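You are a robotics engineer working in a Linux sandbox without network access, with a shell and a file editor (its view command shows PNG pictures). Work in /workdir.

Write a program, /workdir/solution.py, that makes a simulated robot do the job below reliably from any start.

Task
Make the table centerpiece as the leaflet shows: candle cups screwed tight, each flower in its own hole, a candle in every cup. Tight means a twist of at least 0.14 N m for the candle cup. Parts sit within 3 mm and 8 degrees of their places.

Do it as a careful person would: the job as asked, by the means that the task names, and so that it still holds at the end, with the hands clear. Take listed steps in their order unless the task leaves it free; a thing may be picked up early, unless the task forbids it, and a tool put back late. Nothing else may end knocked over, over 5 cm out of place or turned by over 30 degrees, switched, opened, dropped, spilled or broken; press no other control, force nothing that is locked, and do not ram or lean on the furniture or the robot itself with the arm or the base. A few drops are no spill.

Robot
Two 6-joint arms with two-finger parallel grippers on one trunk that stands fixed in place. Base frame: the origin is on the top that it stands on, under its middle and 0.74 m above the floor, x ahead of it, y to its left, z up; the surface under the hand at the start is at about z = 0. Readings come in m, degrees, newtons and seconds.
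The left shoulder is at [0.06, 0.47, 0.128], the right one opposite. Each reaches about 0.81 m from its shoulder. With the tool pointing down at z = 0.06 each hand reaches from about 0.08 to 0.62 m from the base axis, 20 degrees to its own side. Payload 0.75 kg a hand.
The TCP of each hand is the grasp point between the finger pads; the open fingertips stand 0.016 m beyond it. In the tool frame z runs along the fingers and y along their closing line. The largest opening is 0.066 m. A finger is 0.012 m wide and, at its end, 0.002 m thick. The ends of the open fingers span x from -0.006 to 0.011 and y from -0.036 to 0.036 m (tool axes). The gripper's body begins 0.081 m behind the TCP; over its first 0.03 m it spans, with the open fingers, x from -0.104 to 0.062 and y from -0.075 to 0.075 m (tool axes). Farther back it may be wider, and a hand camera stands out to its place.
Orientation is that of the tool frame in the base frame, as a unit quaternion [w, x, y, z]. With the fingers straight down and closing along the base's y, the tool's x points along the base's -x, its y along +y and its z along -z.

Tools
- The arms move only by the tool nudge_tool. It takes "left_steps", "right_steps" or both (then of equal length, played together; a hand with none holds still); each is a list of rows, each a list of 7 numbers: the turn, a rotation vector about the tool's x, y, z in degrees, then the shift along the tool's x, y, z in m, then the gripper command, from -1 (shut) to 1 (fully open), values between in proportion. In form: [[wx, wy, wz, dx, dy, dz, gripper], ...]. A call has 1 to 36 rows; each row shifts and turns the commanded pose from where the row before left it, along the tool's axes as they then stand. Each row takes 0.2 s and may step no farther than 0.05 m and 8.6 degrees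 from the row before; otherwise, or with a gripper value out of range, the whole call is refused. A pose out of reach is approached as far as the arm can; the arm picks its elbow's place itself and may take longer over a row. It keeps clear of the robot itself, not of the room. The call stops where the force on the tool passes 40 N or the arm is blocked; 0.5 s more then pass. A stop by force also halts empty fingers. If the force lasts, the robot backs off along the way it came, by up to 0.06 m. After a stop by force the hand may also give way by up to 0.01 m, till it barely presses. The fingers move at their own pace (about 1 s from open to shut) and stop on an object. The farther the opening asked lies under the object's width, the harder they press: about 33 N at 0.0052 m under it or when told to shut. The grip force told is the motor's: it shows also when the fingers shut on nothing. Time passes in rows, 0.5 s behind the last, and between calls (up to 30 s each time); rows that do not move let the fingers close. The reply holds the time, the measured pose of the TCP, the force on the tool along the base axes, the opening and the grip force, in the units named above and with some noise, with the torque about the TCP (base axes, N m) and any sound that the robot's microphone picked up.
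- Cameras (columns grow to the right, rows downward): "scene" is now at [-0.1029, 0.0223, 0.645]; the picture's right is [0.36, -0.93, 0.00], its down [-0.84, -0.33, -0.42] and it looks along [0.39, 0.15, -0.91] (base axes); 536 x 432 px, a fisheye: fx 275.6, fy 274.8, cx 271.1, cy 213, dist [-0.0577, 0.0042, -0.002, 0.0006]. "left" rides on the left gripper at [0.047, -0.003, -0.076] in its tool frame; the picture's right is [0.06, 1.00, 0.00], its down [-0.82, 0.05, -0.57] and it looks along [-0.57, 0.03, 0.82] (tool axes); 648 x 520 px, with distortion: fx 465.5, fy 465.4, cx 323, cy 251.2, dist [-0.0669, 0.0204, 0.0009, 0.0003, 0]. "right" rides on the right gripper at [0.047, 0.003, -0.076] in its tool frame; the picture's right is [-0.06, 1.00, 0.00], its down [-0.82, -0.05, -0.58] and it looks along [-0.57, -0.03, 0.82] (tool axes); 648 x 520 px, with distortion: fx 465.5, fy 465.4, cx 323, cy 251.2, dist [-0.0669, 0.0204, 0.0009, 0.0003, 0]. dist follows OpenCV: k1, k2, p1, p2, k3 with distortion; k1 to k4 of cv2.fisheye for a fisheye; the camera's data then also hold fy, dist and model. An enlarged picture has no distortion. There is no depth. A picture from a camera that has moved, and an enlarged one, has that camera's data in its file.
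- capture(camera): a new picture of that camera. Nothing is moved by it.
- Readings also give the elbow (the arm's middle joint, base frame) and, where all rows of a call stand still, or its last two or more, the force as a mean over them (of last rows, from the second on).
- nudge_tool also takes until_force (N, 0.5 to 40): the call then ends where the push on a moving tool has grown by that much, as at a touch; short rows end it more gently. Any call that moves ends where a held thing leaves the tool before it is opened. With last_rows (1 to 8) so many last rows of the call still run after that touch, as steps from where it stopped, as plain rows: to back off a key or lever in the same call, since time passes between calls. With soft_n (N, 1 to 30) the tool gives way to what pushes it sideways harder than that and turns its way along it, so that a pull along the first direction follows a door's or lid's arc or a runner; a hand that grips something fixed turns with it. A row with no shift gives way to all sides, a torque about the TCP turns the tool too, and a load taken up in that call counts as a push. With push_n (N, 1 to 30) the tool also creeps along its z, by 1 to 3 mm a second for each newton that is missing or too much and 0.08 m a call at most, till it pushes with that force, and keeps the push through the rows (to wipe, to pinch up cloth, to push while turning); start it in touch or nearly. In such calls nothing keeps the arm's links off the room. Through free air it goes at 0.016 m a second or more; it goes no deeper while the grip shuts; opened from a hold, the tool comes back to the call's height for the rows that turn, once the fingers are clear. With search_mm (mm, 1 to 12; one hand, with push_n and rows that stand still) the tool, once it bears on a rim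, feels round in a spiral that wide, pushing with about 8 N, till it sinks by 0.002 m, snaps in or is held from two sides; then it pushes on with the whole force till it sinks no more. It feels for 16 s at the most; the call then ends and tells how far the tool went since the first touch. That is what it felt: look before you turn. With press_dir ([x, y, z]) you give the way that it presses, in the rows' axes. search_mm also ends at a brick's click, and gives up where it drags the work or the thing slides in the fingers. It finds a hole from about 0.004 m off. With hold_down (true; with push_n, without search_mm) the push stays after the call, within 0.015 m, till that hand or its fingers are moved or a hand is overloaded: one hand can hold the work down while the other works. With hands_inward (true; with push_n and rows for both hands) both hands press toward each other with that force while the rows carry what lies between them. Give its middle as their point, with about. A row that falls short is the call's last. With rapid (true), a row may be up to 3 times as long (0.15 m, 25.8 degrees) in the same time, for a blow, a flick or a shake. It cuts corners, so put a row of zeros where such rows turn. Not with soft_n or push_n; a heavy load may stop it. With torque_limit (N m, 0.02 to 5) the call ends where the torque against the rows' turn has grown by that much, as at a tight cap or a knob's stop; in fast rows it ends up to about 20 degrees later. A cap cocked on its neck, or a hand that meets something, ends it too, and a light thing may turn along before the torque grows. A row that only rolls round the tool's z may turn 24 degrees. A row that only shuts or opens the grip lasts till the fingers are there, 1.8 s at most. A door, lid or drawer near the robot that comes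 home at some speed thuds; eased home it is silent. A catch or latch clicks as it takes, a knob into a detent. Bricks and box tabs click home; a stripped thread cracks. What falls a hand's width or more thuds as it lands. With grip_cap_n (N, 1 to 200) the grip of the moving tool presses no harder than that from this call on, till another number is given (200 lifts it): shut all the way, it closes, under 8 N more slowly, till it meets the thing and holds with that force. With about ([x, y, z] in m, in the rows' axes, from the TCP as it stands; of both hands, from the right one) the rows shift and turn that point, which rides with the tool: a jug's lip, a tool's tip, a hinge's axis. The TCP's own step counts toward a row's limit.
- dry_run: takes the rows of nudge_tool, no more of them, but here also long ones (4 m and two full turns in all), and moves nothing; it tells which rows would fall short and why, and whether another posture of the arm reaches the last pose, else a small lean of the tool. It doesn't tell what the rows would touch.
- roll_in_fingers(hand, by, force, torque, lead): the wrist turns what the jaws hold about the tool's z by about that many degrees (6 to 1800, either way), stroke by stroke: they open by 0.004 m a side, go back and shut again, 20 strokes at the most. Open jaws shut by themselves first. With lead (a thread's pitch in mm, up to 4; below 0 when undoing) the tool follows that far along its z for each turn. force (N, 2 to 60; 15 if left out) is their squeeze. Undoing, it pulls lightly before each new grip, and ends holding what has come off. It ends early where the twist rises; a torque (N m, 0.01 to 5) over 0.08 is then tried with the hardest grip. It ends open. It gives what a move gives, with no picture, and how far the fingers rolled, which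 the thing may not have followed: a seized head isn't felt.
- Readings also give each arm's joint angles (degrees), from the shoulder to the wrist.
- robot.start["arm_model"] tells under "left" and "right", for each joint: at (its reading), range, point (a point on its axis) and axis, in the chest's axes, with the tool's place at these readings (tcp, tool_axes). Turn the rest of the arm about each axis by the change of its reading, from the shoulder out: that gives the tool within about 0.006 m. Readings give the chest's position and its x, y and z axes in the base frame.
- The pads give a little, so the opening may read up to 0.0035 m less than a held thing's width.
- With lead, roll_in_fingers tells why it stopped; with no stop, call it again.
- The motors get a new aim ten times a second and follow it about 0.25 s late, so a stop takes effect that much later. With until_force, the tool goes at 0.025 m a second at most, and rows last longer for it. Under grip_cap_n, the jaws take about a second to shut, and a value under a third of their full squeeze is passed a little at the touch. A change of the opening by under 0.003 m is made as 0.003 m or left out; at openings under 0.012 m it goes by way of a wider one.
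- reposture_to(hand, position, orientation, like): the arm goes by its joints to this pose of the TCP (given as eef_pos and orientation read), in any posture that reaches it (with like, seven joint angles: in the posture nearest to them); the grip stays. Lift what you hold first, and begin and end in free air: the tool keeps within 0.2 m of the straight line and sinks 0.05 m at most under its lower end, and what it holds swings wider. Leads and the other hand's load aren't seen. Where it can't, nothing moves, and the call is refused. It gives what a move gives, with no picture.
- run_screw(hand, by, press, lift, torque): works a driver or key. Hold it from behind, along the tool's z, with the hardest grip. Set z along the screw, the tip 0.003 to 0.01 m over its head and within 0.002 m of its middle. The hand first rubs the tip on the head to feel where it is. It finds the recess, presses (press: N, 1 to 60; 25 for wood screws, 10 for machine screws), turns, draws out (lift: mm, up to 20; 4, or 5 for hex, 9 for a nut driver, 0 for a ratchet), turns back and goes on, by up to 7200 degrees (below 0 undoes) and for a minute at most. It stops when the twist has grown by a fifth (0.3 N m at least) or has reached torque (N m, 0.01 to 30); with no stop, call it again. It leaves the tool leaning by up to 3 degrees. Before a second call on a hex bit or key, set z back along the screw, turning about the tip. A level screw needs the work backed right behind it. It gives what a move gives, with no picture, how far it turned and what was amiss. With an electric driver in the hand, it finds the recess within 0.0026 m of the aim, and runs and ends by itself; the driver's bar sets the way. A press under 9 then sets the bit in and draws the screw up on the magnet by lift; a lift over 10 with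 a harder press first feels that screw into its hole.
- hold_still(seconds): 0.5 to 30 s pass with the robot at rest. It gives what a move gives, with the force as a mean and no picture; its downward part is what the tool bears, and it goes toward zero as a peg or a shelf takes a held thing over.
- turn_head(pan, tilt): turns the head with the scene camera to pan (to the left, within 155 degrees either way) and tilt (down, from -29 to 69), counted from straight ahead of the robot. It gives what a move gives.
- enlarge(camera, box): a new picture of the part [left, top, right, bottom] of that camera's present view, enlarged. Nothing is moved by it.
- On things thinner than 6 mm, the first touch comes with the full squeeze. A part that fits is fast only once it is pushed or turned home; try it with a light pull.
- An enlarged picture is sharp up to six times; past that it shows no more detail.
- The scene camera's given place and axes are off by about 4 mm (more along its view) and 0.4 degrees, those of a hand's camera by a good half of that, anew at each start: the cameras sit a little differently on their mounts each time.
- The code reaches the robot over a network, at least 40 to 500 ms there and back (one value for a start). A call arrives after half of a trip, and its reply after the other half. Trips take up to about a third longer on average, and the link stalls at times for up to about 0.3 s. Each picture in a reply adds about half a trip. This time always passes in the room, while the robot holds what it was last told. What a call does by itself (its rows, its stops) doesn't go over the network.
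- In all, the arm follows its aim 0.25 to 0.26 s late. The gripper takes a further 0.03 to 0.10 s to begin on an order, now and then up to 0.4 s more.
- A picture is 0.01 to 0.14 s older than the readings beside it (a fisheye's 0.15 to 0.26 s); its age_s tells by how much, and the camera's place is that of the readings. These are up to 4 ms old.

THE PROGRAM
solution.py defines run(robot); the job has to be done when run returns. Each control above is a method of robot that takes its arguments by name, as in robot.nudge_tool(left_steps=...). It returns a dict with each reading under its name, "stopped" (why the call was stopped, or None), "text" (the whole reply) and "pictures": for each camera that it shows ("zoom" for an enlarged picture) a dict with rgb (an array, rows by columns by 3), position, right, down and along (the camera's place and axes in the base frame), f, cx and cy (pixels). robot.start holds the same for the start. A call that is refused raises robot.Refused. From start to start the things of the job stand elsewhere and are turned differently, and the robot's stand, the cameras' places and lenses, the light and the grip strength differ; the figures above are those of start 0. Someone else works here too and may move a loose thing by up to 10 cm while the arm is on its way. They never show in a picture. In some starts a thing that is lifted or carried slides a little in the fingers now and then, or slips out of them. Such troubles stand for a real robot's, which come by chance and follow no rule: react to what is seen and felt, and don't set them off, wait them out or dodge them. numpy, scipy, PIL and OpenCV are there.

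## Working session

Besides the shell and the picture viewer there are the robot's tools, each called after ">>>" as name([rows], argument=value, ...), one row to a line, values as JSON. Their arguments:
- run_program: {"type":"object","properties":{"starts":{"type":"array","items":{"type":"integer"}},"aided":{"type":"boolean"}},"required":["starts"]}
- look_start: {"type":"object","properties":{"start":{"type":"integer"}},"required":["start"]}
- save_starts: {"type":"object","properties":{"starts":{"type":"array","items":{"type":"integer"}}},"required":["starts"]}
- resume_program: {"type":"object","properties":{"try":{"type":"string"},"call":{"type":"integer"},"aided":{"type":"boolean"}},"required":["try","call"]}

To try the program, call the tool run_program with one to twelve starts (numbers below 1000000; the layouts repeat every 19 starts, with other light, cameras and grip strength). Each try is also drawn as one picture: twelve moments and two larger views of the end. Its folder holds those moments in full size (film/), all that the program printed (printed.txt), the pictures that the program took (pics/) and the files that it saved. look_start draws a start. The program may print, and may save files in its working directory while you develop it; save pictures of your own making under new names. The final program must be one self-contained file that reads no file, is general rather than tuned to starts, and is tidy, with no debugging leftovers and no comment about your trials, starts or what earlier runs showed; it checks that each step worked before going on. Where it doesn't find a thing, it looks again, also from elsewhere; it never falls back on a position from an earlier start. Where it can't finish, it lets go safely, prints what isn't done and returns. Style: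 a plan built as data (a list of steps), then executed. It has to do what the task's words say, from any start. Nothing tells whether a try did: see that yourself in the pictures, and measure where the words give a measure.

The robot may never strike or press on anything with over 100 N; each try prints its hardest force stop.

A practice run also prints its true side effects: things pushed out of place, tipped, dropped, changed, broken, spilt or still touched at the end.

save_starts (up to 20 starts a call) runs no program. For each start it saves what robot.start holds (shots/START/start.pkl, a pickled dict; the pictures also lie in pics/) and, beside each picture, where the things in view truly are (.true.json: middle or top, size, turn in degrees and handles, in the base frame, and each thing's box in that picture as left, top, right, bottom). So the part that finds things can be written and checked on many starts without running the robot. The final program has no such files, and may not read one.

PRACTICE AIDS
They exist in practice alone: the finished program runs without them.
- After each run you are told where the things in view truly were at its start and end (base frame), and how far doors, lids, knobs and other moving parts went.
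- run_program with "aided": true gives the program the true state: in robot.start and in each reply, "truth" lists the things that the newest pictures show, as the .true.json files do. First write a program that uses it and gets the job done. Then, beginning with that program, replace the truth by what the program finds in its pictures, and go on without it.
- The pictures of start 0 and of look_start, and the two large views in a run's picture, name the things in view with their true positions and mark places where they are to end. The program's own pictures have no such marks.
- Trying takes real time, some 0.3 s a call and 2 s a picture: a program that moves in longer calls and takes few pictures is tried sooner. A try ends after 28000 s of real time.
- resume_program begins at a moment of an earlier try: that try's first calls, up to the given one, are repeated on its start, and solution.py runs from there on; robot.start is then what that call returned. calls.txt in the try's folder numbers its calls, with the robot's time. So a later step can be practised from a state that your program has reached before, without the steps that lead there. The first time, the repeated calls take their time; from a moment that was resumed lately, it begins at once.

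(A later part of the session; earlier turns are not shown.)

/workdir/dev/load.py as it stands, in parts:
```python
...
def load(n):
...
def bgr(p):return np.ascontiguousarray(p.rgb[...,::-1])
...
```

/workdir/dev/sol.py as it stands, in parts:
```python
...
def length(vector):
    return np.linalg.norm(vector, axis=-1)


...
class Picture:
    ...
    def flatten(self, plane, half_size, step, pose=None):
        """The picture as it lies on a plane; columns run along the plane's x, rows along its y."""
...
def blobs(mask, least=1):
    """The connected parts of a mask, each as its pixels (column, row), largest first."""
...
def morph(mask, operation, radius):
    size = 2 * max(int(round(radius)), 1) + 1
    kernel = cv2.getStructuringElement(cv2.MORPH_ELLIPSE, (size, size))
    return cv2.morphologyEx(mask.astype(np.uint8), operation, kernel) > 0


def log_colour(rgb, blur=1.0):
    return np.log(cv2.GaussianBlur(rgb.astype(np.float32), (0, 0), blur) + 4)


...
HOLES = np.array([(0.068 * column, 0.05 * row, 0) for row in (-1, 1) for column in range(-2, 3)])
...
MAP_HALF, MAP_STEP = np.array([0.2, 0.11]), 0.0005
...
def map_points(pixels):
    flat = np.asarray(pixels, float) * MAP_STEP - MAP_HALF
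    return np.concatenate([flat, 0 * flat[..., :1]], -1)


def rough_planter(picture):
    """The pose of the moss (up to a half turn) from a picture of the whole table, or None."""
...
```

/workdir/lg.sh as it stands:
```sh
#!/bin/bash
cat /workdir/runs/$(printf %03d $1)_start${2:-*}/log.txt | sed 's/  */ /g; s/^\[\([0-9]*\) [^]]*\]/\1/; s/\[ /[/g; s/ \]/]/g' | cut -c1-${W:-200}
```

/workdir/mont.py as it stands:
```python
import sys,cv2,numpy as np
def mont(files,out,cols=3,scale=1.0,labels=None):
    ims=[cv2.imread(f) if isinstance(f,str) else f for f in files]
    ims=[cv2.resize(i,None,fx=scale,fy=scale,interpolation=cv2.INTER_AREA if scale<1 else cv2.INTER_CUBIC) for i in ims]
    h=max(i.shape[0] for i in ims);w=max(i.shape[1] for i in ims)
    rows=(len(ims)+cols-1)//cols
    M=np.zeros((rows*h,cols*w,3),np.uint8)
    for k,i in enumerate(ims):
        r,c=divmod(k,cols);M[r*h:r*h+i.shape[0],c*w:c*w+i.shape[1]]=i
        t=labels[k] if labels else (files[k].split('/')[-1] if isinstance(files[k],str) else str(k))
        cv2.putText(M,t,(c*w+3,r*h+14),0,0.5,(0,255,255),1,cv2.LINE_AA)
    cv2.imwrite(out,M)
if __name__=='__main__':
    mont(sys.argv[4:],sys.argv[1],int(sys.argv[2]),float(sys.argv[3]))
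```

>>> run_program(starts=[19,20,21,22,23,25,27,28,29,30,31,34], aided=true)

```text
start 19: the program ran to its end; ended at 1943 s after 1267 calls; force stops 0; side effects: none; picture: runs/037_start19/film.png
truly, at the start (base frame, m): moss planter middle [0.36, 0.07, 0.028], turned -90.0 degrees; rose pick middle [0.259, 0.552, 0.013], turned 18.0 degrees; marigold pick middle [0.18, 0.093, 0.019], turned -137.0 degrees; hydrangea pick middle [0.507, 0.253, 0.02], turned -84.0 degrees; marigold pick middle [0.177, 0.293, 0.019], turned 0.0 degrees; rose pick middle [0.277, -0.432, 0.013], turned 161.0 degrees; rose pick middle [0.225, 0.194, 0.013], turned 53.0 degrees; hydrangea pick middle [0.395, -0.262, 0.02], turned 179.0 degrees; marigold pick middle [0.515, 0.433, 0.019], turned 124.0 degrees; hydrangea pick middle [0.428, -0.399, 0.02], turned 13.0 degrees; rose pick middle [0.182, -0.385, 0.013], turned 8.0 degrees; taper candle middle [0.421, 0.412, 0.071], turned -98.0 degrees; taper candle middle [0.413, 0.353, 0.071], turned -98.0 degrees; taper candle middle [0.405, 0.293, 0.071], turned -98.0 degrees; candle cup middle [0.495, -0.282, 0.02], turned 92.0 degrees; candle cup middle [0.123, -0.085, 0.02], turned 176.0 degrees
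truly, at the end (base frame, m): moss planter middle [0.361, 0.07, 0.028], turned -90.0 degrees; rose pick middle [0.312, 0.206, 0.056], turned 136.0 degrees; marigold pick middle [0.411, 0.001, 0.055], turned -78.0 degrees; hydrangea pick middle [0.31, 0.002, 0.059], turned -30.0 degrees; marigold pick middle [0.411, 0.137, 0.055], turned -104.0 degrees; rose pick middle [0.412, 0.205, 0.056], turned 41.0 degrees; rose pick middle [0.41, -0.067, 0.056], turned -39.0 degrees; hydrangea pick middle [0.311, 0.138, 0.059], turned -91.0 degrees; marigold pick middle [0.311, 0.07, 0.055], turned -31.0 degrees; hydrangea pick middle [0.41, 0.069, 0.059], turned -119.0 degrees; rose pick middle [0.31, -0.066, 0.056], turned -120.0 degrees; taper candle middle [0.36, -0.032, 0.126], turned 7.0 degrees; taper candle middle [0.361, 0.07, 0.126], turned -126.0 degrees; taper candle middle [0.361, 0.172, 0.126], turned -112.0 degrees; candle cup middle [0.36, -0.032, 0.066], turned -105.0 degrees; candle cup middle [0.361, 0.172, 0.066], turned 3.0 degrees
[]

start 20: the program ran to its end; ended at 2510 s after 1420 calls; force stops 0; side effects: posy taper is still touched; picture: runs/037_start20/film.png
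truly, at the start (base frame, m): moss planter middle [0.249, 0.046, 0.028], turned -172.0 degrees; rose pick middle [0.495, 0.322, 0.013], turned -44.0 degrees; marigold pick middle [0.229, -0.44, 0.019], turned 123.0 degrees; hydrangea pick middle [0.499, 0.192, 0.02], turned 173.0 degrees; marigold pick middle [0.406, 0.441, 0.019], turned 88.0 degrees; rose pick middle [0.257, -0.137, 0.013], turned -45.0 degrees; rose pick middle [0.595, 0.345, 0.013], turned -171.0 degrees; hydrangea pick middle [0.445, -0.109, 0.02], turned 93.0 degrees; marigold pick middle [0.491, 0.422, 0.019], turned -77.0 degrees; hydrangea pick middle [0.473, -0.227, 0.02], turned 139.0 degrees; rose pick middle [0.143, -0.128, 0.013], turned -72.0 degrees; taper candle middle [0.416, 0.362, 0.071], turned -92.0 degrees; taper candle middle [0.414, 0.302, 0.071], turned -92.0 degrees; taper candle middle [0.412, 0.242, 0.071], turned -92.0 degrees; candle cup middle [0.422, -0.314, 0.02], turned 96.0 degrees; candle cup middle [0.234, -0.114, 0.02], turned -30.0 degrees
truly, at the end (base frame, m): moss planter middle [0.249, 0.047, 0.028], turned -171.0 degrees; rose pick middle [0.376, 0.117, 0.056], turned 126.0 degrees; marigold pick middle [0.241, 0.096, 0.055], turned -165.0 degrees; hydrangea pick middle [0.256, -0.002, 0.059], turned -10.0 degrees; marigold pick middle [0.189, -0.013, 0.055], turned -9.0 degrees; rose pick middle [0.391, 0.018, 0.056], turned -110.0 degrees; rose pick middle [0.107, 0.076, 0.056], turned 39.0 degrees; hydrangea pick middle [0.309, 0.107, 0.059], turned -140.0 degrees; marigold pick middle [0.324, 0.008, 0.055], turned 50.0 degrees; hydrangea pick middle [0.174, 0.086, 0.059], turned -172.0 degrees; rose pick middle [0.122, -0.023, 0.056], turned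 171.0 degrees; taper candle middle [0.421, -0.138, 0.147], turned 177.0 degrees; taper candle middle [0.196, -0.092, 0.063], turned 149.0 degrees; taper candle middle [0.148, 0.031, 0.126], turned -141.0 degrees; candle cup middle [0.148, 0.031, 0.066], turned -126.0 degrees; candle cup middle [0.249, 0.047, 0.066], turned -82.0 degrees
 say
    if _ST["set"]>MAXSET:raise SystemExit
                         ^^^^^^^^^^^^^^^^
SystemExit

start 21: the program ran to its end; ended at 1992 s after 1230 calls; force stops 0; side effects: none; picture: runs/037_start21/film.png
truly, at the start (base frame, m): moss planter middle [0.36, -0.03, 0.028], turned -90.0 degrees; rose pick middle [0.227, 0.1, 0.013], turned 157.0 degrees; marigold pick middle [0.203, -0.169, 0.019], turned 41.0 degrees; hydrangea pick middle [0.222, -0.029, 0.02], turned 38.0 degrees; marigold pick middle [0.483, -0.101, 0.019], turned -73.0 degrees; rose pick middle [0.544, -0.253, 0.013], turned 158.0 degrees; rose pick middle [0.066, 0.167, 0.013], turned 16.0 degrees; hydrangea pick middle [0.386, -0.501, 0.02], turned -116.0 degrees; marigold pick middle [0.309, 0.455, 0.019], turned -30.0 degrees; hydrangea pick middle [0.179, -0.28, 0.02], turned -21.0 degrees; rose pick middle [0.198, -0.488, 0.013], turned 10.0 degrees; taper candle middle [0.49, 0.359, 0.071], turned -100.0 degrees; taper candle middle [0.48, 0.3, 0.071], turned -100.0 degrees; taper candle middle [0.47, 0.24, 0.071], turned -100.0 degrees; candle cup middle [0.41, -0.252, 0.02], turned -90.0 degrees; candle cup middle [0.525, -0.354, 0.02], turned 30.0 degrees
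truly, at the end (base frame, m): moss planter middle [0.36, -0.03, 0.028], turned -90.0 degrees; rose pick middle [0.31, 0.106, 0.056], turned -117.0 degrees; marigold pick middle [0.41, 0.037, 0.055], turned -153.0 degrees; hydrangea pick middle [0.41, -0.03, 0.059], turned -79.0 degrees; marigold pick middle [0.31, -0.03, 0.055], turned -112.0 degrees; rose pick middle [0.41, 0.106, 0.056], turned -135.0 degrees; rose pick middle [0.41, -0.166, 0.056], turned -72.0 degrees; hydrangea pick middle [0.31, 0.037, 0.059], turned -149.0 degrees; marigold pick middle [0.41, -0.098, 0.055], turned -29.0 degrees; hydrangea pick middle [0.31, -0.099, 0.059], turned -151.0 degrees; rose pick middle [0.31, -0.166, 0.056], turned 0.0 degrees; taper candle middle [0.36, -0.03, 0.126], turned -9.0 degrees; taper candle middle [0.36, -0.132, 0.126], turned -160.0 degrees; taper candle middle [0.36, 0.072, 0.126], turned -115.0 degrees; candle cup middle [0.36, 0.072, 0.066], turned -51.0 degrees; candle cup middle [0.36, -0.132, 0.066], turned -149.0 degrees
[]

start 22: the program ran to its end; ended at 2208 s after 1258 calls; force stops 0; side effects: none; picture: runs/037_start22/film.png
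truly, at the start (base frame, m): moss planter middle [0.368, 0.131, 0.028], turned 82.0 degrees; rose pick middle [0.157, 0.284, 0.013], turned -18.0 degrees; marigold pick middle [0.128, -0.042, 0.019], turned -164.0 degrees; hydrangea pick middle [0.562, 0.462, 0.02], turned -28.0 degrees; marigold pick middle [0.049, 0.262, 0.019], turned 161.0 degrees; rose pick middle [0.19, 0.047, 0.013], turned -57.0 degrees; rose pick middle [0.197, 0.569, 0.03], turned -11.0 degrees; hydrangea pick middle [0.092, -0.142, 0.02], turned -111.0 degrees; marigold pick middle [0.45, 0.383, 0.019], turned 122.0 degrees; hydrangea pick middle [0.342, -0.354, 0.02], turned -115.0 degrees; rose pick middle [0.081, -0.29, 0.013], turned -31.0 degrees; taper candle middle [0.353, 0.507, 0.071], turned -84.0 degrees; taper candle middle [0.359, 0.448, 0.071], turned -84.0 degrees; taper candle middle [0.366, 0.388, 0.071], turned -84.0 degrees; candle cup middle [0.178, 0.143, 0.02], turned 68.0 degrees; candle cup middle [0.363, -0.189, 0.02], turned -99.0 degrees
truly, at the end (base frame, m): moss planter middle [0.367, 0.131, 0.028], turned 82.0 degrees; rose pick middle [0.434, 0.259, 0.056], turned 80.0 degrees; marigold pick middle [0.416, 0.125, 0.055], turned -112.0 degrees; hydrangea pick middle [0.407, 0.058, 0.059], turned -30.0 degrees; marigold pick middle [0.308, 0.071, 0.055], turned 2.0 degrees; rose pick middle [0.299, 0.003, 0.056], turned 95.0 degrees; rose pick middle [0.398, -0.01, 0.056], turned -10.0 degrees; hydrangea pick middle [0.425, 0.192, 0.059], turned -129.0 degrees; marigold pick middle [0.326, 0.205, 0.055], turned 58.0 degrees; hydrangea pick middle [0.317, 0.138, 0.059], turned -144.0 degrees; rose pick middle [0.335, 0.273, 0.056], turned -126.0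 degrees; taper candle middle [0.38, 0.232, 0.126], turned -136.0 degrees; taper candle middle [0.367, 0.132, 0.126], turned -136.0 degrees; taper candle middle [0.353, 0.03, 0.126], turned -125.0 degrees; candle cup middle [0.38, 0.232, 0.066], turned -102.0 degrees; candle cup middle [0.367, 0.131, 0.066], turned 22.0 degrees
[]

start 23: the program ran to its end; ended at 2537 s after 1387 calls; force stops 0; side effects: none; picture: runs/037_start23/film.png
truly, at the start (base frame, m): moss planter middle [0.41, -0.033, 0.028], turned 93.0 degrees; rose pick middle [0.151, 0.247, 0.013], turned -101.0 degrees; marigold pick middle [0.395, -0.372, 0.019], turned 166.0 degrees; hydrangea pick middle [0.119, 0.16, 0.02], turned -72.0 degrees; marigold pick middle [0.223, 0.065, 0.019], turned -71.0 degrees; rose pick middle [0.174, -0.322, 0.013], turned 171.0 degrees; rose pick middle [0.349, 0.451, 0.013], turned 67.0 degrees; hydrangea pick middle [0.17, -0.13, 0.02], turned -50.0 degrees; marigold pick middle [0.253, 0.445, 0.019], turned -171.0 degrees; hydrangea pick middle [0.525, -0.31, 0.02], turned 122.0 degrees; rose pick middle [0.484, -0.516, 0.013], turned 32.0 degrees; taper candle middle [0.406, 0.308, 0.071], turned -89.0 degrees; taper candle middle [0.408, 0.248, 0.071], turned -89.0 degrees; taper candle middle [0.409, 0.188, 0.071], turned -89.0 degrees; candle cup middle [0.203, -0.01, 0.02], turned 164.0 degrees; candle cup middle [0.435, -0.272, 0.02], turned 114.0 degrees
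truly, at the end (base frame, m): moss planter middle [0.409, -0.036, 0.028], turned 93.0 degrees; rose pick middle [0.467, -0.169, 0.056], turned -56.0 degrees; marigold pick middle [0.356, 0.029, 0.055], turned -158.0 degrees; hydrangea pick middle [0.463, -0.101, 0.059], turned -25.0 degrees; marigold pick middle [0.363, -0.106, 0.055], turned -42.0 degrees; rose pick middle [0.352, 0.097, 0.056], turned 165.0 degrees; rose pick middle [0.367, -0.174, 0.056], turned -47.0 degrees; hydrangea pick middle [0.455, 0.035, 0.059], turned -143.0 degrees; marigold pick middle [0.459, -0.033, 0.055], turned 48.0 degrees; hydrangea pick middle [0.359, -0.038, 0.059], turned 97.0 degrees; rose pick middle [0.452, 0.103, 0.056], turned -134.0 degrees; taper candle middle [0.403, 0.066, 0.126], turned 85.0 degrees; taper candle middle [0.41, -0.036, 0.126], turned -159.0 degrees; taper candle middle [0.415, -0.138, 0.126], turned 25.0 degrees; candle cup middle [0.403, 0.066, 0.066], turned -18.0 degrees; candle cup middle [0.415, -0.138, 0.066], turned -91.0 degrees
[]

start 25: the program ran to its end; ended at 2467 s after 1457 calls; force stops 0; side effects: none; picture: runs/037_start25/film.png
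truly, at the start (base frame, m): moss planter middle [0.367, 0.068, 0.028], turned -91.0 degrees; rose pick middle [0.496, 0.317, 0.013], turned 27.0 degrees; marigold pick middle [0.388, -0.362, 0.019], turned -43.0 degrees; hydrangea pick middle [0.223, 0.124, 0.02], turned 68.0 degrees; marigold pick middle [0.593, 0.439, 0.019], turned -29.0 degrees; rose pick middle [0.197, -0.206, 0.013], turned -134.0 degrees; rose pick middle [0.194, 0.381, 0.013], turned 8.0 degrees; hydrangea pick middle [0.267, -0.24, 0.044], turned 150.0 degrees; marigold pick middle [0.122, 0.147, 0.019], turned -37.0 degrees; hydrangea pick middle [0.134, -0.335, 0.02], turned 32.0 degrees; rose pick middle [0.182, -0.037, 0.013], turned -31.0 degrees; taper candle middle [0.427, 0.468, 0.071], turned -90.0 degrees; taper candle middle [0.427, 0.408, 0.071], turned -90.0 degrees; taper candle middle [0.427, 0.348, 0.071], turned -90.0 degrees; candle cup middle [0.419, -0.17, 0.02], turned 3.0 degrees; candle cup middle [0.562, -0.23, 0.02], turned -53.0 degrees
truly, at the end (base frame, m): moss planter middle [0.367, 0.068, 0.028], turned -92.0 degrees; rose pick middle [0.32, 0.205, 0.056], turned -136.0 degrees; marigold pick middle [0.317, 0.069, 0.055], turned 87.0 degrees; hydrangea pick middle [0.417, 0.066, 0.059], turned -137.0 degrees; marigold pick middle [0.415, -0.002, 0.055], turned -35.0 degrees; rose pick middle [0.413, -0.07, 0.056], turned -76.0 degrees; rose pick middle [0.313, -0.067, 0.056], turned 52.0 degrees; hydrangea pick middle [0.315, 0.001, 0.059], turned -138.0 degrees; marigold pick middle [0.418, 0.134, 0.055], turned -136.0 degrees; hydrangea pick middle [0.319, 0.137, 0.059], turned -1.0 degrees; rose pick middle [0.42, 0.203, 0.056], turned -135.0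 degrees; taper candle middle [0.369, 0.17, 0.126], turned -135.0 degrees; taper candle middle [0.367, 0.068, 0.126], turned -121.0 degrees; taper candle middle [0.364, -0.034, 0.126], turned 134.0 degrees; candle cup middle [0.369, 0.17, 0.066], turned -16.0 degrees; candle cup middle [0.367, 0.068, 0.066], turned 11.0 degrees
[]

start 27: the program ran to its end; ended at 2236 s after 1208 calls; force stops 0; side effects: none; picture: runs/037_start27/film.png
truly, at the start (base frame, m): moss planter middle [0.403, -0.016, 0.028], turned -103.0 degrees; rose pick middle [0.165, 0.122, 0.013], turned -72.0 degrees; marigold pick middle [0.201, -0.119, 0.019], turned -145.0 degrees; hydrangea pick middle [0.528, 0.333, 0.02], turned 31.0 degrees; marigold pick middle [0.362, 0.432, 0.019], turned -92.0 degrees; rose pick middle [0.183, -0.024, 0.013], turned -76.0 degrees; rose pick middle [0.272, 0.437, 0.013], turned 159.0 degrees; hydrangea pick middle [0.269, -0.539, 0.02], turned 86.0 degrees; marigold pick middle [0.151, 0.293, 0.019], turned -170.0 degrees; hydrangea pick middle [0.086, -0.316, 0.02], turned -172.0 degrees; rose pick middle [0.158, -0.218, 0.013], turned 160.0 degrees; taper candle middle [0.403, 0.349, 0.071], turned -84.0 degrees; taper candle middle [0.41, 0.289, 0.071], turned -84.0 degrees; taper candle middle [0.417, 0.23, 0.071], turned -84.0 degrees; candle cup middle [0.427, -0.282, 0.02], turned -75.0 degrees; candle cup middle [0.5, -0.414, 0.02], turned -13.0 degrees
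truly, at the end (base frame, m): moss planter middle [0.404, -0.016, 0.028], turned -103.0 degrees; rose pick middle [0.324, -0.137, 0.056], turned 70.0 degrees; marigold pick middle [0.468, 0.039, 0.055], turned -139.0 degrees; hydrangea pick middle [0.34, -0.071, 0.059], turned -13.0 degrees; marigold pick middle [0.355, -0.005, 0.055], turned 32.0 degrees; rose pick middle [0.483, 0.106, 0.056], turned -135.0 degrees; rose pick middle [0.386, 0.128, 0.056], turned 47.0 degrees; hydrangea pick middle [0.371, 0.062, 0.059], turned -164.0 degrees; marigold pick middle [0.437, -0.094, 0.055], turned 77.0 degrees; hydrangea pick middle [0.453, -0.027, 0.059], turned -147.0 degrees; rose pick middle [0.422, -0.159, 0.056], turned 154.0 degrees; taper candle middle [0.404, -0.016, 0.126], turned 22.0 degrees; taper candle middle [0.381, -0.115, 0.126], turned -158.0 degrees; taper candle middle [0.427, 0.083, 0.126], turned -98.0 degrees; candle cup middle [0.427, 0.083, 0.066], turned 127.0 degrees; candle cup middle [0.381, -0.115, 0.066], turned 131.0 degrees
[]

start 28: the program ran to its end; ended at 2043 s after 1380 calls; force stops 0; side effects: none; picture: runs/037_start28/film.png
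truly, at the start (base frame, m): moss planter middle [0.18, 0.033, 0.028], turned -87.0 degrees; rose pick middle [0.459, 0.235, 0.013], turned 138.0 degrees; marigold pick middle [0.423, 0.061, 0.019], turned 122.0 degrees; hydrangea pick middle [0.482, 0.362, 0.02], turned 63.0 degrees; marigold pick middle [0.414, 0.148, 0.019], turned 147.0 degrees; rose pick middle [0.098, -0.309, 0.013], turned 179.0 degrees; rose pick middle [0.233, 0.513, 0.013], turned 176.0 degrees; hydrangea pick middle [0.37, -0.414, 0.02], turned 165.0 degrees; marigold pick middle [0.329, 0.112, 0.019], turned -105.0 degrees; hydrangea pick middle [0.445, -0.285, 0.02], turned 79.0 degrees; rose pick middle [0.116, -0.201, 0.013], turned 108.0 degrees; taper candle middle [0.367, 0.376, 0.071], turned -95.0 degrees; taper candle middle [0.362, 0.316, 0.071], turned -95.0 degrees; taper candle middle [0.357, 0.256, 0.071], turned -95.0 degrees; candle cup middle [0.343, -0.037, 0.02], turned 106.0 degrees; candle cup middle [0.488, -0.204, 0.02], turned 130.0 degrees
truly, at the end (base frame, m): moss planter middle [0.181, 0.034, 0.028], turned -87.0 degrees; rose pick middle [0.225, 0.173, 0.056], turned 90.0 degrees; marigold pick middle [0.132, 0.032, 0.055], turned 15.0 degrees; hydrangea pick middle [0.231, 0.036, 0.059], turned -31.0 degrees; marigold pick middle [0.228, 0.105, 0.055], turned -10.0 degrees; rose pick middle [0.138, -0.104, 0.056], turned -73.0 degrees; rose pick middle [0.124, 0.167, 0.056], turned -10.0 degrees; hydrangea pick middle [0.128, 0.1, 0.059], turned -161.0 degrees; marigold pick middle [0.234, -0.031, 0.055], turned 77.0 degrees; hydrangea pick middle [0.135, -0.036, 0.059], turned 167.0 degrees; rose pick middle [0.238, -0.099, 0.056], turned 148.0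 degrees; taper candle middle [0.176, 0.136, 0.126], turned -152.0 degrees; taper candle middle [0.181, 0.034, 0.126], turned -137.0 degrees; taper candle middle [0.187, -0.068, 0.126], turned -32.0 degrees; candle cup middle [0.176, 0.136, 0.066], turned 102.0 degrees; candle cup middle [0.186, -0.068, 0.066], turned -68.0 degrees
[]

start 29: the program ran to its end; ended at 93 s after 152 calls; force stops 0; side effects: none; picture: runs/037_start29/film.png
truly, at the start (base frame, m): moss planter middle [0.301, 0.058, 0.028], turned 4.0 degrees; rose pick middle [0.451, 0.565, 0.013], turned 104.0 degrees; marigold pick middle [0.189, -0.12, 0.019], turned -144.0 degrees; hydrangea pick middle [0.133, 0.271, 0.02], turned -131.0 degrees; marigold pick middle [0.231, 0.217, 0.019], turned 95.0 degrees; rose pick middle [0.213, -0.416, 0.013], turned 48.0 degrees; rose pick middle [0.302, 0.563, 0.013], turned -55.0 degrees; hydrangea pick middle [0.314, -0.11, 0.02], turned 95.0 degrees; marigold pick middle [0.556, 0.253, 0.019], turned -71.0 degrees; hydrangea pick middle [0.512, -0.406, 0.02], turned -97.0 degrees; rose pick middle [0.074, -0.126, 0.013], turned 166.0 degrees; taper candle middle [0.425, 0.428, 0.071], turned -89.0 degrees; taper candle middle [0.425, 0.368, 0.071], turned -89.0 degrees; taper candle middle [0.426, 0.308, 0.071], turned -89.0 degrees; candle cup middle [0.42, -0.152, 0.02], turned -36.0 degrees; candle cup middle [0.494, -0.312, 0.02], turned -107.0 degrees
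truly, at the end (base frame, m): moss planter middle [0.301, 0.058, 0.028], turned 4.0 degrees; rose pick middle [0.451, 0.565, 0.013], turned 104.0 degrees; marigold pick middle [0.189, -0.12, 0.019], turned -144.0 degrees; hydrangea pick middle [0.133, 0.271, 0.02], turned -131.0 degrees; marigold pick middle [0.231, 0.217, 0.019], turned 95.0 degrees; rose pick middle [0.213, -0.416, 0.013], turned 48.0 degrees; rose pick middle [0.302, 0.563, 0.013], turned -55.0 degrees; hydrangea pick middle [0.314, -0.11, 0.02], turned 95.0 degrees; marigold pick middle [0.556, 0.253, 0.019], turned -71.0 degrees; hydrangea pick middle [0.512, -0.406, 0.02], turned -97.0 degrees; rose pick middle [0.074, -0.126, 0.013], turned 166.0 degrees; taper candle middle [0.425, 0.428, 0.071], turned -89.0 degrees; taper candle middle [0.425, 0.368, 0.071], turned -89.0 degrees; taper candle middle [0.426, 0.308, 0.071], turned -89.0 degrees; candle cup middle [0.42, -0.152, 0.02], turned -36.0 degrees; candle cup middle [0.494, -0.312, 0.02], turned -107.0 degrees
['stud 1', 'stud 2', 'stud 3', 'hole 1', 'hole 5', 'hole 6', 'hole 10', 'hole 2', 'hole 4', 'hole 8', 'hole 3', 'hole 7', 'hole 9', 'hole 1', 'hole 2', 'hole 3', 'hole 4', 'hole 5', 'hole 6', 'hole 7', 'hole 8', 'hole 9', 'hole 10', 'cup 1', 'cup 2', 'cup 3', 'hole 1', 'hole 2', 'hole 3', 'hole 4', 'hole 5', 'hole 6', 'hole 7', 'hole 8', 'hole 9', 'hole 10', 'cup 1', 'cup 2', 'cup 3']

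start 30: the program ran to its end; ended at 2050 s after 1359 calls; force stops 0; side effects: none; picture: runs/037_start30/film.png
truly, at the start (base frame, m): moss planter middle [0.247, 0.117, 0.028], turned -176.0 degrees; rose pick middle [0.116, 0.345, 0.013], turned 102.0 degrees; marigold pick middle [0.293, -0.073, 0.019], turned 42.0 degrees; hydrangea pick middle [0.498, 0.13, 0.02], turned -60.0 degrees; marigold pick middle [0.285, 0.476, 0.029], turned 63.0 degrees; rose pick middle [0.444, 0.552, 0.013], turned -125.0 degrees; hydrangea pick middle [0.129, -0.108, 0.02], turned -52.0 degrees; marigold pick middle [0.52, 0.411, 0.019], turned 88.0 degrees; hydrangea pick middle [0.314, -0.475, 0.02], turned -158.0 degrees; rose pick middle [0.492, -0.031, 0.013], turned -98.0 degrees; taper candle middle [0.426, 0.445, 0.071], turned -82.0 degrees; taper candle middle [0.434, 0.385, 0.071], turned -82.0 degrees; taper candle middle [0.442, 0.326, 0.071], turned -82.0 degrees; candle cup middle [0.495, -0.148, 0.02], turned -133.0 degrees; candle cup middle [0.101, -0.267, 0.02], turned 16.0 degrees; candle cup middle [0.525, -0.28, 0.02], turned 51.0 degrees
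truly, at the end (base frame, m): moss planter middle [0.246, 0.116, 0.028], turned -176.0 degrees; rose pick middle [0.385, 0.076, 0.056], turned 138.0 degrees; marigold pick middle [0.317, 0.071, 0.055], turned 63.0 degrees; hydrangea pick middle [0.25, 0.067, 0.059], turned -42.0 degrees; marigold pick middle [0.182, 0.061, 0.055], turned 59.0 degrees; rose pick middle [0.107, 0.156, 0.056], turned -166.0 degrees; rose pick middle [0.113, 0.057, 0.056], turned -3.0 degrees; hydrangea pick middle [0.175, 0.161, 0.059], turned -162.0 degrees; marigold pick middle [0.242, 0.166, 0.055], turned 51.0 degrees; hydrangea pick middle [0.31, 0.171, 0.059], turned -161.0 degrees; rose pick middle [0.378, 0.176, 0.056], turned 32.0 degrees; taper candle middle [0.348, 0.124, 0.126], turned -138.0 degrees; taper candle middle [0.245, 0.117, 0.126], turned -123.0 degrees; taper candle middle [0.144, 0.109, 0.126], turned -138.0 degrees; candle cup middle [0.144, 0.109, 0.066], turned -61.0 degrees; candle cup middle [0.246, 0.116, 0.066], turned -24.0 degrees
[]

start 31: the program ran to its end; ended at 2702 s after 1386 calls; force stops 0; side effects: none; picture: runs/037_start31/film.png
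truly, at the start (base frame, m): moss planter middle [0.346, -0.011, 0.028], turned -93.0 degrees; rose pick middle [0.519, 0.073, 0.013], turned -83.0 degrees; marigold pick middle [0.409, -0.285, 0.019], turned -172.0 degrees; hydrangea pick middle [0.303, 0.467, 0.02], turned -21.0 degrees; marigold pick middle [0.51, -0.016, 0.019], turned -48.0 degrees; rose pick middle [0.497, -0.208, 0.013], turned 47.0 degrees; rose pick middle [0.537, 0.365, 0.013], turned -170.0 degrees; hydrangea pick middle [0.439, -0.37, 0.02], turned 89.0 degrees; marigold pick middle [0.538, 0.226, 0.019], turned -175.0 degrees; hydrangea pick middle [0.255, -0.483, 0.02], turned -49.0 degrees; rose pick middle [0.103, -0.098, 0.013], turned -89.0 degrees; taper candle middle [0.446, 0.331, 0.071], turned -105.0 degrees; taper candle middle [0.43, 0.273, 0.071], turned -105.0 degrees; taper candle middle [0.414, 0.215, 0.071], turned -105.0 degrees; candle cup middle [0.415, -0.529, 0.02], turned -19.0 degrees; candle cup middle [0.151, -0.342, 0.02], turned 73.0 degrees
truly, at the end (base frame, m): moss planter middle [0.346, -0.011, 0.028], turned -93.0 degrees; rose pick middle [0.289, -0.145, 0.056], turned 86.0 degrees; marigold pick middle [0.296, -0.009, 0.055], turned -2.0 degrees; hydrangea pick middle [0.3, 0.059, 0.059], turned -12.0 degrees; marigold pick middle [0.399, 0.054, 0.055], turned 3.0 degrees; rose pick middle [0.303, 0.127, 0.056], turned -141.0 degrees; rose pick middle [0.39, -0.149, 0.056], turned -63.0 degrees; hydrangea pick middle [0.396, -0.014, 0.059], turned -93.0 degrees; marigold pick middle [0.393, -0.082, 0.055], turned 101.0 degrees; hydrangea pick middle [0.293, -0.077, 0.059], turned -152.0 degrees; rose pick middle [0.403, 0.122, 0.056], turned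 91.0 degrees; taper candle middle [0.351, 0.091, 0.126], turned -139.0 degrees; taper candle middle [0.346, -0.011, 0.126], turned 146.0 degrees; taper candle middle [0.341, -0.113, 0.126], turned 145.0 degrees; candle cup middle [0.341, -0.113, 0.066], turned -168.0 degrees; candle cup middle [0.346, -0.011, 0.066], turned 164.0 degrees
[]

start 34: the program ran to its end; ended at 2008 s after 1333 calls; force stops 0; side effects: none; picture: runs/037_start34/film.png
truly, at the start (base frame, m): moss planter middle [0.36, -0.03, 0.028], turned -90.0 degrees; rose pick middle [0.493, 0.022, 0.013], turned -9.0 degrees; marigold pick middle [0.505, -0.223, 0.019], turned 52.0 degrees; hydrangea pick middle [0.155, 0.302, 0.02], turned -74.0 degrees; marigold pick middle [0.533, 0.386, 0.019], turned -7.0 degrees; rose pick middle [0.416, -0.471, 0.013], turned 102.0 degrees; rose pick middle [0.291, 0.457, 0.013], turned -106.0 degrees; hydrangea pick middle [0.416, -0.356, 0.02], turned -128.0 degrees; marigold pick middle [0.508, 0.156, 0.019], turned -26.0 degrees; hydrangea pick middle [0.455, -0.547, 0.02], turned -116.0 degrees; rose pick middle [0.507, -0.119, 0.013], turned 177.0 degrees; taper candle middle [0.421, 0.351, 0.071], turned -87.0 degrees; taper candle middle [0.425, 0.291, 0.071], turned -87.0 degrees; taper candle middle [0.428, 0.231, 0.071], turned -87.0 degrees; candle cup middle [0.542, -0.404, 0.02], turned -64.0 degrees; candle cup middle [0.197, -0.17, 0.02], turned 29.0 degrees
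truly, at the end (base frame, m): moss planter middle [0.357, -0.031, 0.028], turned -90.0 degrees; rose pick middle [0.407, -0.168, 0.056], turned 101.0 degrees; marigold pick middle [0.407, 0.037, 0.055], turned -166.0 degrees; hydrangea pick middle [0.307, 0.037, 0.059], turned -29.0 degrees; marigold pick middle [0.407, -0.099, 0.055], turned -30.0 degrees; rose pick middle [0.408, 0.105, 0.056], turned 130.0 degrees; rose pick middle [0.307, -0.167, 0.056], turned -51.0 degrees; hydrangea pick middle [0.307, -0.099, 0.059], turned -148.0 degrees; marigold pick middle [0.307, -0.031, 0.055], turned -46.0 degrees; hydrangea pick middle [0.407, -0.031, 0.059], turned -113.0 degrees; rose pick middle [0.308, 0.105, 0.056], turned -133.0 degrees; taper candle middle [0.356, -0.133, 0.126], turned -13.0 degrees; taper candle middle [0.357, -0.031, 0.126], turned 153.0 degrees; taper candle middle [0.357, 0.071, 0.126], turned -102.0 degrees; candle cup middle [0.357, -0.031, 0.066], turned 124.0 degrees; candle cup middle [0.357, 0.071, 0.066], turned 98.0 degrees
[]
```

```bash
cd /workdir; for s in 19 21 22 23 25 27 28 30 31 34; do echo "-- $s $(tail -1 runs/037_start$s/log.txt)"; W=110 ./lg.sh 37 $s | grep "SETBACK\|STOPPED\|SOUND\|LOST\|push\|put down" | grep -v "torque grew"; done; echo; W=160 ./lg.sh 37 29 | head -30
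```

```text
-- 19 [1261 1941s 2438r] end
-- 21 [1225 1983s 2427r] end
575 push [0.198 -0.506 0.019] [0.04 -0.009 0.] right [0.19 -0.463 0.02] cost 5.461620927469422
-- 22 [1254 2197s 2680r] end
185 put down candle cup [0.209 -0.02 0.019] tilt 0
1052 SETBACK the marigold did not go in
-- 23 [1383 2530s 2899r] end
987 push [0.321 -0.337 -0.] [-0.027 -0.001 -0.] right [0.398 -0.322 0.034] cost -0.15186245109710267
1269 SETBACK the candle is not where it seemed to be
-- 25 [1455 2453s 2906r] end
74 put down candle cup [0.158 0.026 0.019] tilt 0
135 SETBACK the candle cup did not go in
180 SETBACK the candle cup did not go in
181 put down candle cup [0.158 0.021 0.019] tilt 0
960 put down hydrangea [0.186 -0.004 0.021] tilt 90
1042 SETBACK the marigold is not where it seemed to be
-- 27 [1200 2226s 2601r] end
76 put down candle cup [0.266 -0.002 0.019] tilt 0
324 SETBACK the fingers missed the candle cup
-- 28 [1373 2036s 2584r] end
72 SETBACK the candle cup is not where it seemed to be
85 SETBACK the candle cup is not where it seemed to be
98 SETBACK the candle cup is not where it seemed to be
477 SETBACK no clear way for the right arm
539 SETBACK the rose is not where it seemed to be
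-- 30 [1351 2043s 2540r] end
286 put down candle cup [0.363 -0.014 0.019] tilt 0
683 SETBACK the rose is not where it seemed to be
696 push [0.137 0.348 0.018] [0.011 -0.039 0.] left [0.094 0.346 0.021] cost 4.015987686854865
-- 31 [1374 2681s 3118r] end
175 SETBACK the fingers missed the candle cup
1084 SETBACK the marigold did not go in
-- 34 [1322 2000s 2515r] end
315 SETBACK the candle cup has been moved
846 SETBACK no hydrangea was found
1062 SETBACK the marigold is not where it seemed to be

16 SETBACK the planter was not found
31 SETBACK the planter was not found
46 SETBACK the planter was not found
61 SETBACK the planter was not found
76 SETBACK the planter was not found
91 SETBACK the planter was not found
106 SETBACK the planter was not found
121 SETBACK the planter was not found
136 SETBACK the planter was not found
151 SETBACK the planter was not found
152 end
```

```bash
cd /workdir && W=150 ./lg.sh 37 20 | awk '$1>=900' | grep -v "^[0-9]* sits hole\|===== check" | head -90; cd dev; cat > t52.py <<'E'
from load import *
L,P=load('37_29');ks=sorted(P)[:2];p=P[ks[0]];pose=rough_planter(p);print(ks,pose)
q=P[ks[1]]
flat=q.flatten(pose,MAP_HALF,MAP_STEP)
colour=log_colour(flat);colour-=np.median(colour[100:-100,100:-100],(0,1))
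other=morph((colour[...,0]-colour[...,1]>.16)|(colour[...,1]<-.8),cv2.MORPH_CLOSE,3)
for px in blobs(other,100):
    pt=map_points(px.mean(0));print(len(px),pt.round(3),np.ptp(px,axis=0)*MAP_STEP,length(HOLES-pt).min().round(4))
mont([cv2.resize(bgr(p),(800,440)),np.ascontiguousarray(flat[:440,:800,::-1]),np.dstack([other[:440,:800]*255]*3).astype(np.uint8)],'/workdir/v/a.png',2)
E
python3 t52.py
```

```text
900 planter moved 0.3
901 pattern 0.31 [0 0]
907 enter [0. 0.] [-0.3 -0.2 26.1] [-0.3 -0.2 26.1] [0.6 1.1 21.9] [0.9 0.5 19.5] [0.8 -0.7 16.2] [-0.3 -0.9 2.5]
908 pattern 0.28 [-1 -2]
909 down [-0.2 -1.5 -0.8] [-0.82 -0.13 11.26] 0.0355
918 ===== put in marigold hole 3
930 pick marigold [0.244 -0.429 0.018] tilt 90 q 0.78 right 0.025 90 cost 1.45 open 0.029 TRUTH d[-2.2 -0.7 -1.1] tilt 90/89.9
933 hover 0.85 0.78 [-0.171 -0.194 0.201]
937 shut right marigold 0.025 90 w 0.0125 off [0.499 -0.795 0.661]
939 measure right 1 q 0.74 True moved [0.3 0.2 0.1] ang 90 w 0.0125 TRUTH d[-1.9 -1.2 0.] tilt 89/90.0
944 measure right 2 q 0.81 True moved [-0.7 -0.4 -0.2] ang 90 w 0.0125 TRUTH d[-0.7 -1.3 -1.7] tilt 31/32.0
949 shut left marigold 0.054 28 w 0.0355 off [0.09 0.05 0.787]
951 REFUSED reposture_to it found no way there; nothing moved
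954 measure left 2 q 0.76 True moved [-0.2 0.9 -3.] ang 27 w 0.0355 TRUTH d[-0.9 -0.2 -1.6] tilt 31/32.7
957 planter moved 0.1
958 pattern 0.3 [0 0]
964 enter [0. 0.] [-0.2 0.2 27.9] [0.4 -0.1 24.3] [-0.1 0.6 23.2] [-0.1 0.1 19.5] [-0.4 -0.8 15.3] [0.3 -0.8 2.7]
965 pattern 0.28 [0 0]
966 down [-0.8 0.2 0.5] [-1.03 4.33 12.39] 0.0355
975 ===== put in marigold hole 7
993 pick marigold [0.471 0.415 0.018] tilt 90 q 0.83 left 0.025 -115 cost 1.66 open 0.029 TRUTH d[0.9 -2. -1.5] tilt 90/89.5
996 hover 0.89 0.83 [-0.141 0.521 0.255]
1000 shut left marigold 0.025 -115 w 0.014 off [-0.254 1.083 0.191]
1002 measure left 1 q 0.82 True moved [0.5 1.1 0.1] ang -115 w 0.014 TRUTH d[0.3 -1.4 -1.2] tilt 90/89.8
1008 measure left 2 q 0.77 True moved [1.6 -0.2 -2.4] ang -118 w 0.014 TRUTH d[-2.2 -0.4 0.2] tilt 86/88.7
1014 REFUSED reposture_to it found no way there; nothing moved
1016 shut right marigold 0.054 20 w 0.0359 off [-0.3 0.422 -1.037]
1018 REFUSED reposture_to it found no way there; nothing moved
1021 measure right 2 q 0.64 True moved [0.5 -0.3 1.1] ang 21 w 0.0359 TRUTH d[-1.4 -0.5 -0.5] tilt 89/88.8
1025 planter moved 0.1
1026 pattern 0.21 [0 0]
1032 enter [0. 0.] [0.6 -0.2 26.7] [1.3 1. 22.9] [0.9 1.1 21.3] [0.6 -0.5 19.8] [-0.3 -1.9 18.5] [-1.6 -0.8 3.3]
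1033 pattern 0.17 [0 6]
1034 down [-0. -1. -2.] [-0.74 0.03 10.63] 0.0359
1065 ===== put in candle cup 3
1076 pick candle [0.412 0.241 0.068] tilt 0 q 0.64 left 0.1 0 cost 0.24 open 0.0335 TRUTH d[0.1 -0.7 -0.1] tilt 0/0.2
1079 hover 0.84 0.64 [-0.032 -0.594 -0.045]
1085 shut left candle 0.1 0 w 0.0172 off [-0.161 -0.483 0.132]
1087 measure left 1 q 0.83 True moved [-0.5 -1. -0.4] ang 0 w 0.0172 TRUTH d[-1.4 -59.3 54.3] tilt 0/1.0
1089 planter moved 0.4
1090 measure left 1 q 0.81 True moved [0.2 0.1 0.] ang 0 w 0.0172 TRUTH d[-1.6 0.2 -0.1] tilt 0/0.3
1099 enter [0. 0.] [0.4 -0.1 27.4] [0.3 0.4 27.] [0.5 -0.1 20.3] [0.5 -0.3 20.2] [-0.1 -0.1 17.1] [1.8 -4.3 1.5]
1100 down [-0.3 1.9 0.5] [0.78 -3.01 10.57] 0.0172
1109 sits cup 3 2 q 0.26 [-0.2 -0.2 0.] TRUTH d[-1.4 -0.2 0.] tilt 0/0.2
1113 sits cup 3 2 q 0.23 [-0.2 -0.1 0.1] TRUTH d[-1.5 -0.1 0.1] tilt 0/0.4
1125 SETBACK the candle is not where it seemed to be
1138 SETBACK the candle is not where it seemed to be
1151 SETBACK the candle is not where it seemed to be
1164 pick candle [0.414 0.301 0.068] tilt 0 q 0.58 left 0.1 0 cost 0.27 open 0.0335 TRUTH d[0.3 -1. -0.9] tilt 0/0.0
1167 hover 0.42 0.58 [0.564 0.043 -0.118]
1172 shut left candle 0.1 0 w 0.0175 off [0.816 -0.181 -0.591]
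1174 measure left 1 q 0.83 True moved [-0.9 -0.6 -0.3] ang -0 w 0.0175 TRUTH d[-1.8 -59.8 51.9] tilt 0/0.9
1176 planter moved 0.4
1177 measure left 1 q 0.62 False moved [33.5 3.8 -0.4] ang 18 w 0.0175 TRUTH d[-12.6 12.6 58.5] tilt 4/19.1
1182 measure left 2 q 0.8 True moved [10.5 -1. -6.4] ang 28 w 0.0175 TRUTH d[-2.1 -3.3 -2.] tilt 65/65.1
1187 measure left 2 q 0.73 True moved [0.1 -0.3 -0.] ang 28 w 0.0175 TRUTH d[-4.3 -2.1 -2.9] tilt 49/48.7
1197 shut right candle 0.055 90 w 0.0191 off [-0.122 -0.433 -0.187]
1203 measure right 2 q 0.84 True moved [-5.1 0.8 1.1] ang 90 w 0.0191 TRUTH d[-1.4 0.6 -0.] tilt 49/49.0
1209 measure right 2 q 0.85 True moved [0.7 -0.1 -0.9] ang 90 w 0.0191 TRUTH d[-1.2 -0.3 0.4] tilt 36/35.5
1215 shut left candle 0.1 10 w 0.0175 off [-0.134 0.048 -0.918]
1221 measure left 2 q 0.82 True moved [-0.3 1. 0.5] ang 10 w 0.0172 TRUTH d[-1.7 -0.7 -0.3] tilt 36/35.8
1224 planter moved 0.2
1225 measure left 1 q 0.73 False moved [-25.5 0.3 1.] ang -6 w 0.0172 TRUTH d[10. -5.2 63.4] tilt 5/17.1
1230 measure left 2 q 0.83 True moved [5.9 -0.5 1.1] ang -2 w 0.0172 TRUTH d[-2.2 -1.1 0.5] tilt 57/56.9
1233 planter moved 0.2
1234 measure left 1 q 0.99 False moved [-29.2 0.7 -7.3] ang -22 w 0.0172 TRUTH d[3.2 12. 62.4] tilt 4/19.7
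1239 measure left 2 q 0.89 True moved [-1.4 0.6 0.5] ang -23 w 0.0172 TRUTH d[-2.3 0.3 -0.9] tilt 53/53.1
1243 planter moved 0.2
1244 measure left 1 q 0.87 False moved [14.5 -6.4 4.1] ang -13 w 0.0175 TRUTH d[11.2 4.6 61.9] tilt 4/10.9
1244 SETBACK the candle keeps shifting in the fingers
1246 put down candle [0.194 -0.093 0.056] tilt 0
1266 pick candle [0.416 0.361 0.068] tilt 0 q 0.57 left 0.1 10 cost 0.35 open 0.0335 TRUTH d[0.3 -0.9 -0.2] tilt 0/0.2
1269 hover 0.73 0.57 [0.15 -0.402 0.163]
1272 shut left candle 0.1 10 w 0.0175 off [-0.213 0.188 0.294]
1274 measure left 1 q 0.87 True moved [-0.6 2.2 -0.2] ang 10 w 0.0175 TRUTH d[0.7 -1.2 0.3] tilt 1/0.6
1276 planter moved 0.2
1277 measure left 1 q 0.76 False moved [35.1 0.6 -10.6] ang 32 w 0.0175 TRUTH d[-17.7 8.5 56.3] tilt 3/22.1
1282 measure left 2 q 0.75 True moved [-1.3 -0.3 1.7] ang 33 w 0.0175 TRUTH d[-0.5 -1.8 -2.8] tilt 29/29.0
1288 shut right candle 0.055 -65 w 0.0187 off [0.146 0.254 1.441]
1294 measure right 2 q 0.8 True moved [3.2 -0.8 -0.8] ang -64 w 0.0187 TRUTH d[-2. -0.5 0.1] tilt 29/28.5
1299 measure right 2 q 0.89 True moved [0.6 0. -0.6] ang -65 w 0.0187 TRUTH d[-2.8 -1.5 0.7] tilt 51/51.4
1302 REFUSED reposture_to it found no way there; nothing moved
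1304 shut left candle 0.1 -45 w 0.0164 off [-0.26 1.081 -0.493]
1310 measure left 2 q 0.88 True moved [1.5 -1.2 -3.5] ang -45 w 0.0164 TRUTH d[-3.1 -1.6 0.7] tilt 52/52.1
1313 planter moved 0.2
1314 measure left 1 q 0.86 False moved [-17.4 5.5 -24.4] ang -64 w 0.0164 TRUTH d[1.3 12.8 60.9] tilt 4/19.2
1319 measure left 2 q 0.81 True moved [0. -0. 0.1] ang -64 w 0.016 TRUTH d[-0. 0.7 -0.7] tilt 76/75.5
1322 planter moved 0.2
1323 measure left 1 q 0.76 False moved [-7.6 -3. -22.4] ang -79 w 0.016 TRUTH d[11.2 3.4 59.3] tilt 5/15.2
1328 measure left 2 q 0.76 True moved [0.1 -0.3 -0.5] ang -79 w 0.016 TRUTH d[-3.5 -0.9 -0.8] tilt 87/87.1
[7, 8] [[ 0.9971 -0.0767  0.      0.316 ]
 [ 0.0767  0.9971  0.      0.0578]
 [ 0.      0.      1.      0.045 ]
 [ 0.      0.      0.      1.    ]]
7597 [-0.195  0.015 -0.   ] [0.023 0.191] 0.0682
7346 [ 0.193 -0.036  0.   ] [0.0195 0.1445] 0.0583
1923 [-0.106 -0.    -0.   ] [0.029 0.022] 0.0585
1027 [-0.011 -0.086 -0.   ] [0.0715 0.0045] 0.0373
570 [-0.138  0.05  -0.   ] [0.0135 0.0135] 0.0017
556 [-0.138 -0.05  -0.   ] [0.013 0.013] 0.002
427 [-0.001 -0.    -0.   ] [0.014  0.0095] 0.0498
369 [ 0.104 -0.     0.   ] [0.013  0.0095] 0.0592
325 [-0.069  0.051 -0.   ] [0.012  0.0105] 0.0013
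241 [-0.187 -0.094 -0.   ] [0.008  0.0275] 0.0672
177 [-0.07 -0.05 -0.  ] [0.0075 0.0065] 0.0018
175 [-0.001 -0.051 -0.   ] [0.007 0.007] 0.0014
165 [-0.001  0.05  -0.   ] [0.0075 0.0065] 0.0012
162 [0.136 0.05  0.   ] [0.0075 0.0065] 0.0006
156 [ 0.136 -0.051  0.   ] [0.0075 0.0065] 0.0008
153 [0.067 0.05  0.   ] [0.0065 0.007 ] 0.0007
146 [ 0.067 -0.051  0.   ] [0.0065 0.0065] 0.0011
140 [0.188 0.05  0.   ] [0.0075 0.0115] 0.0515
```

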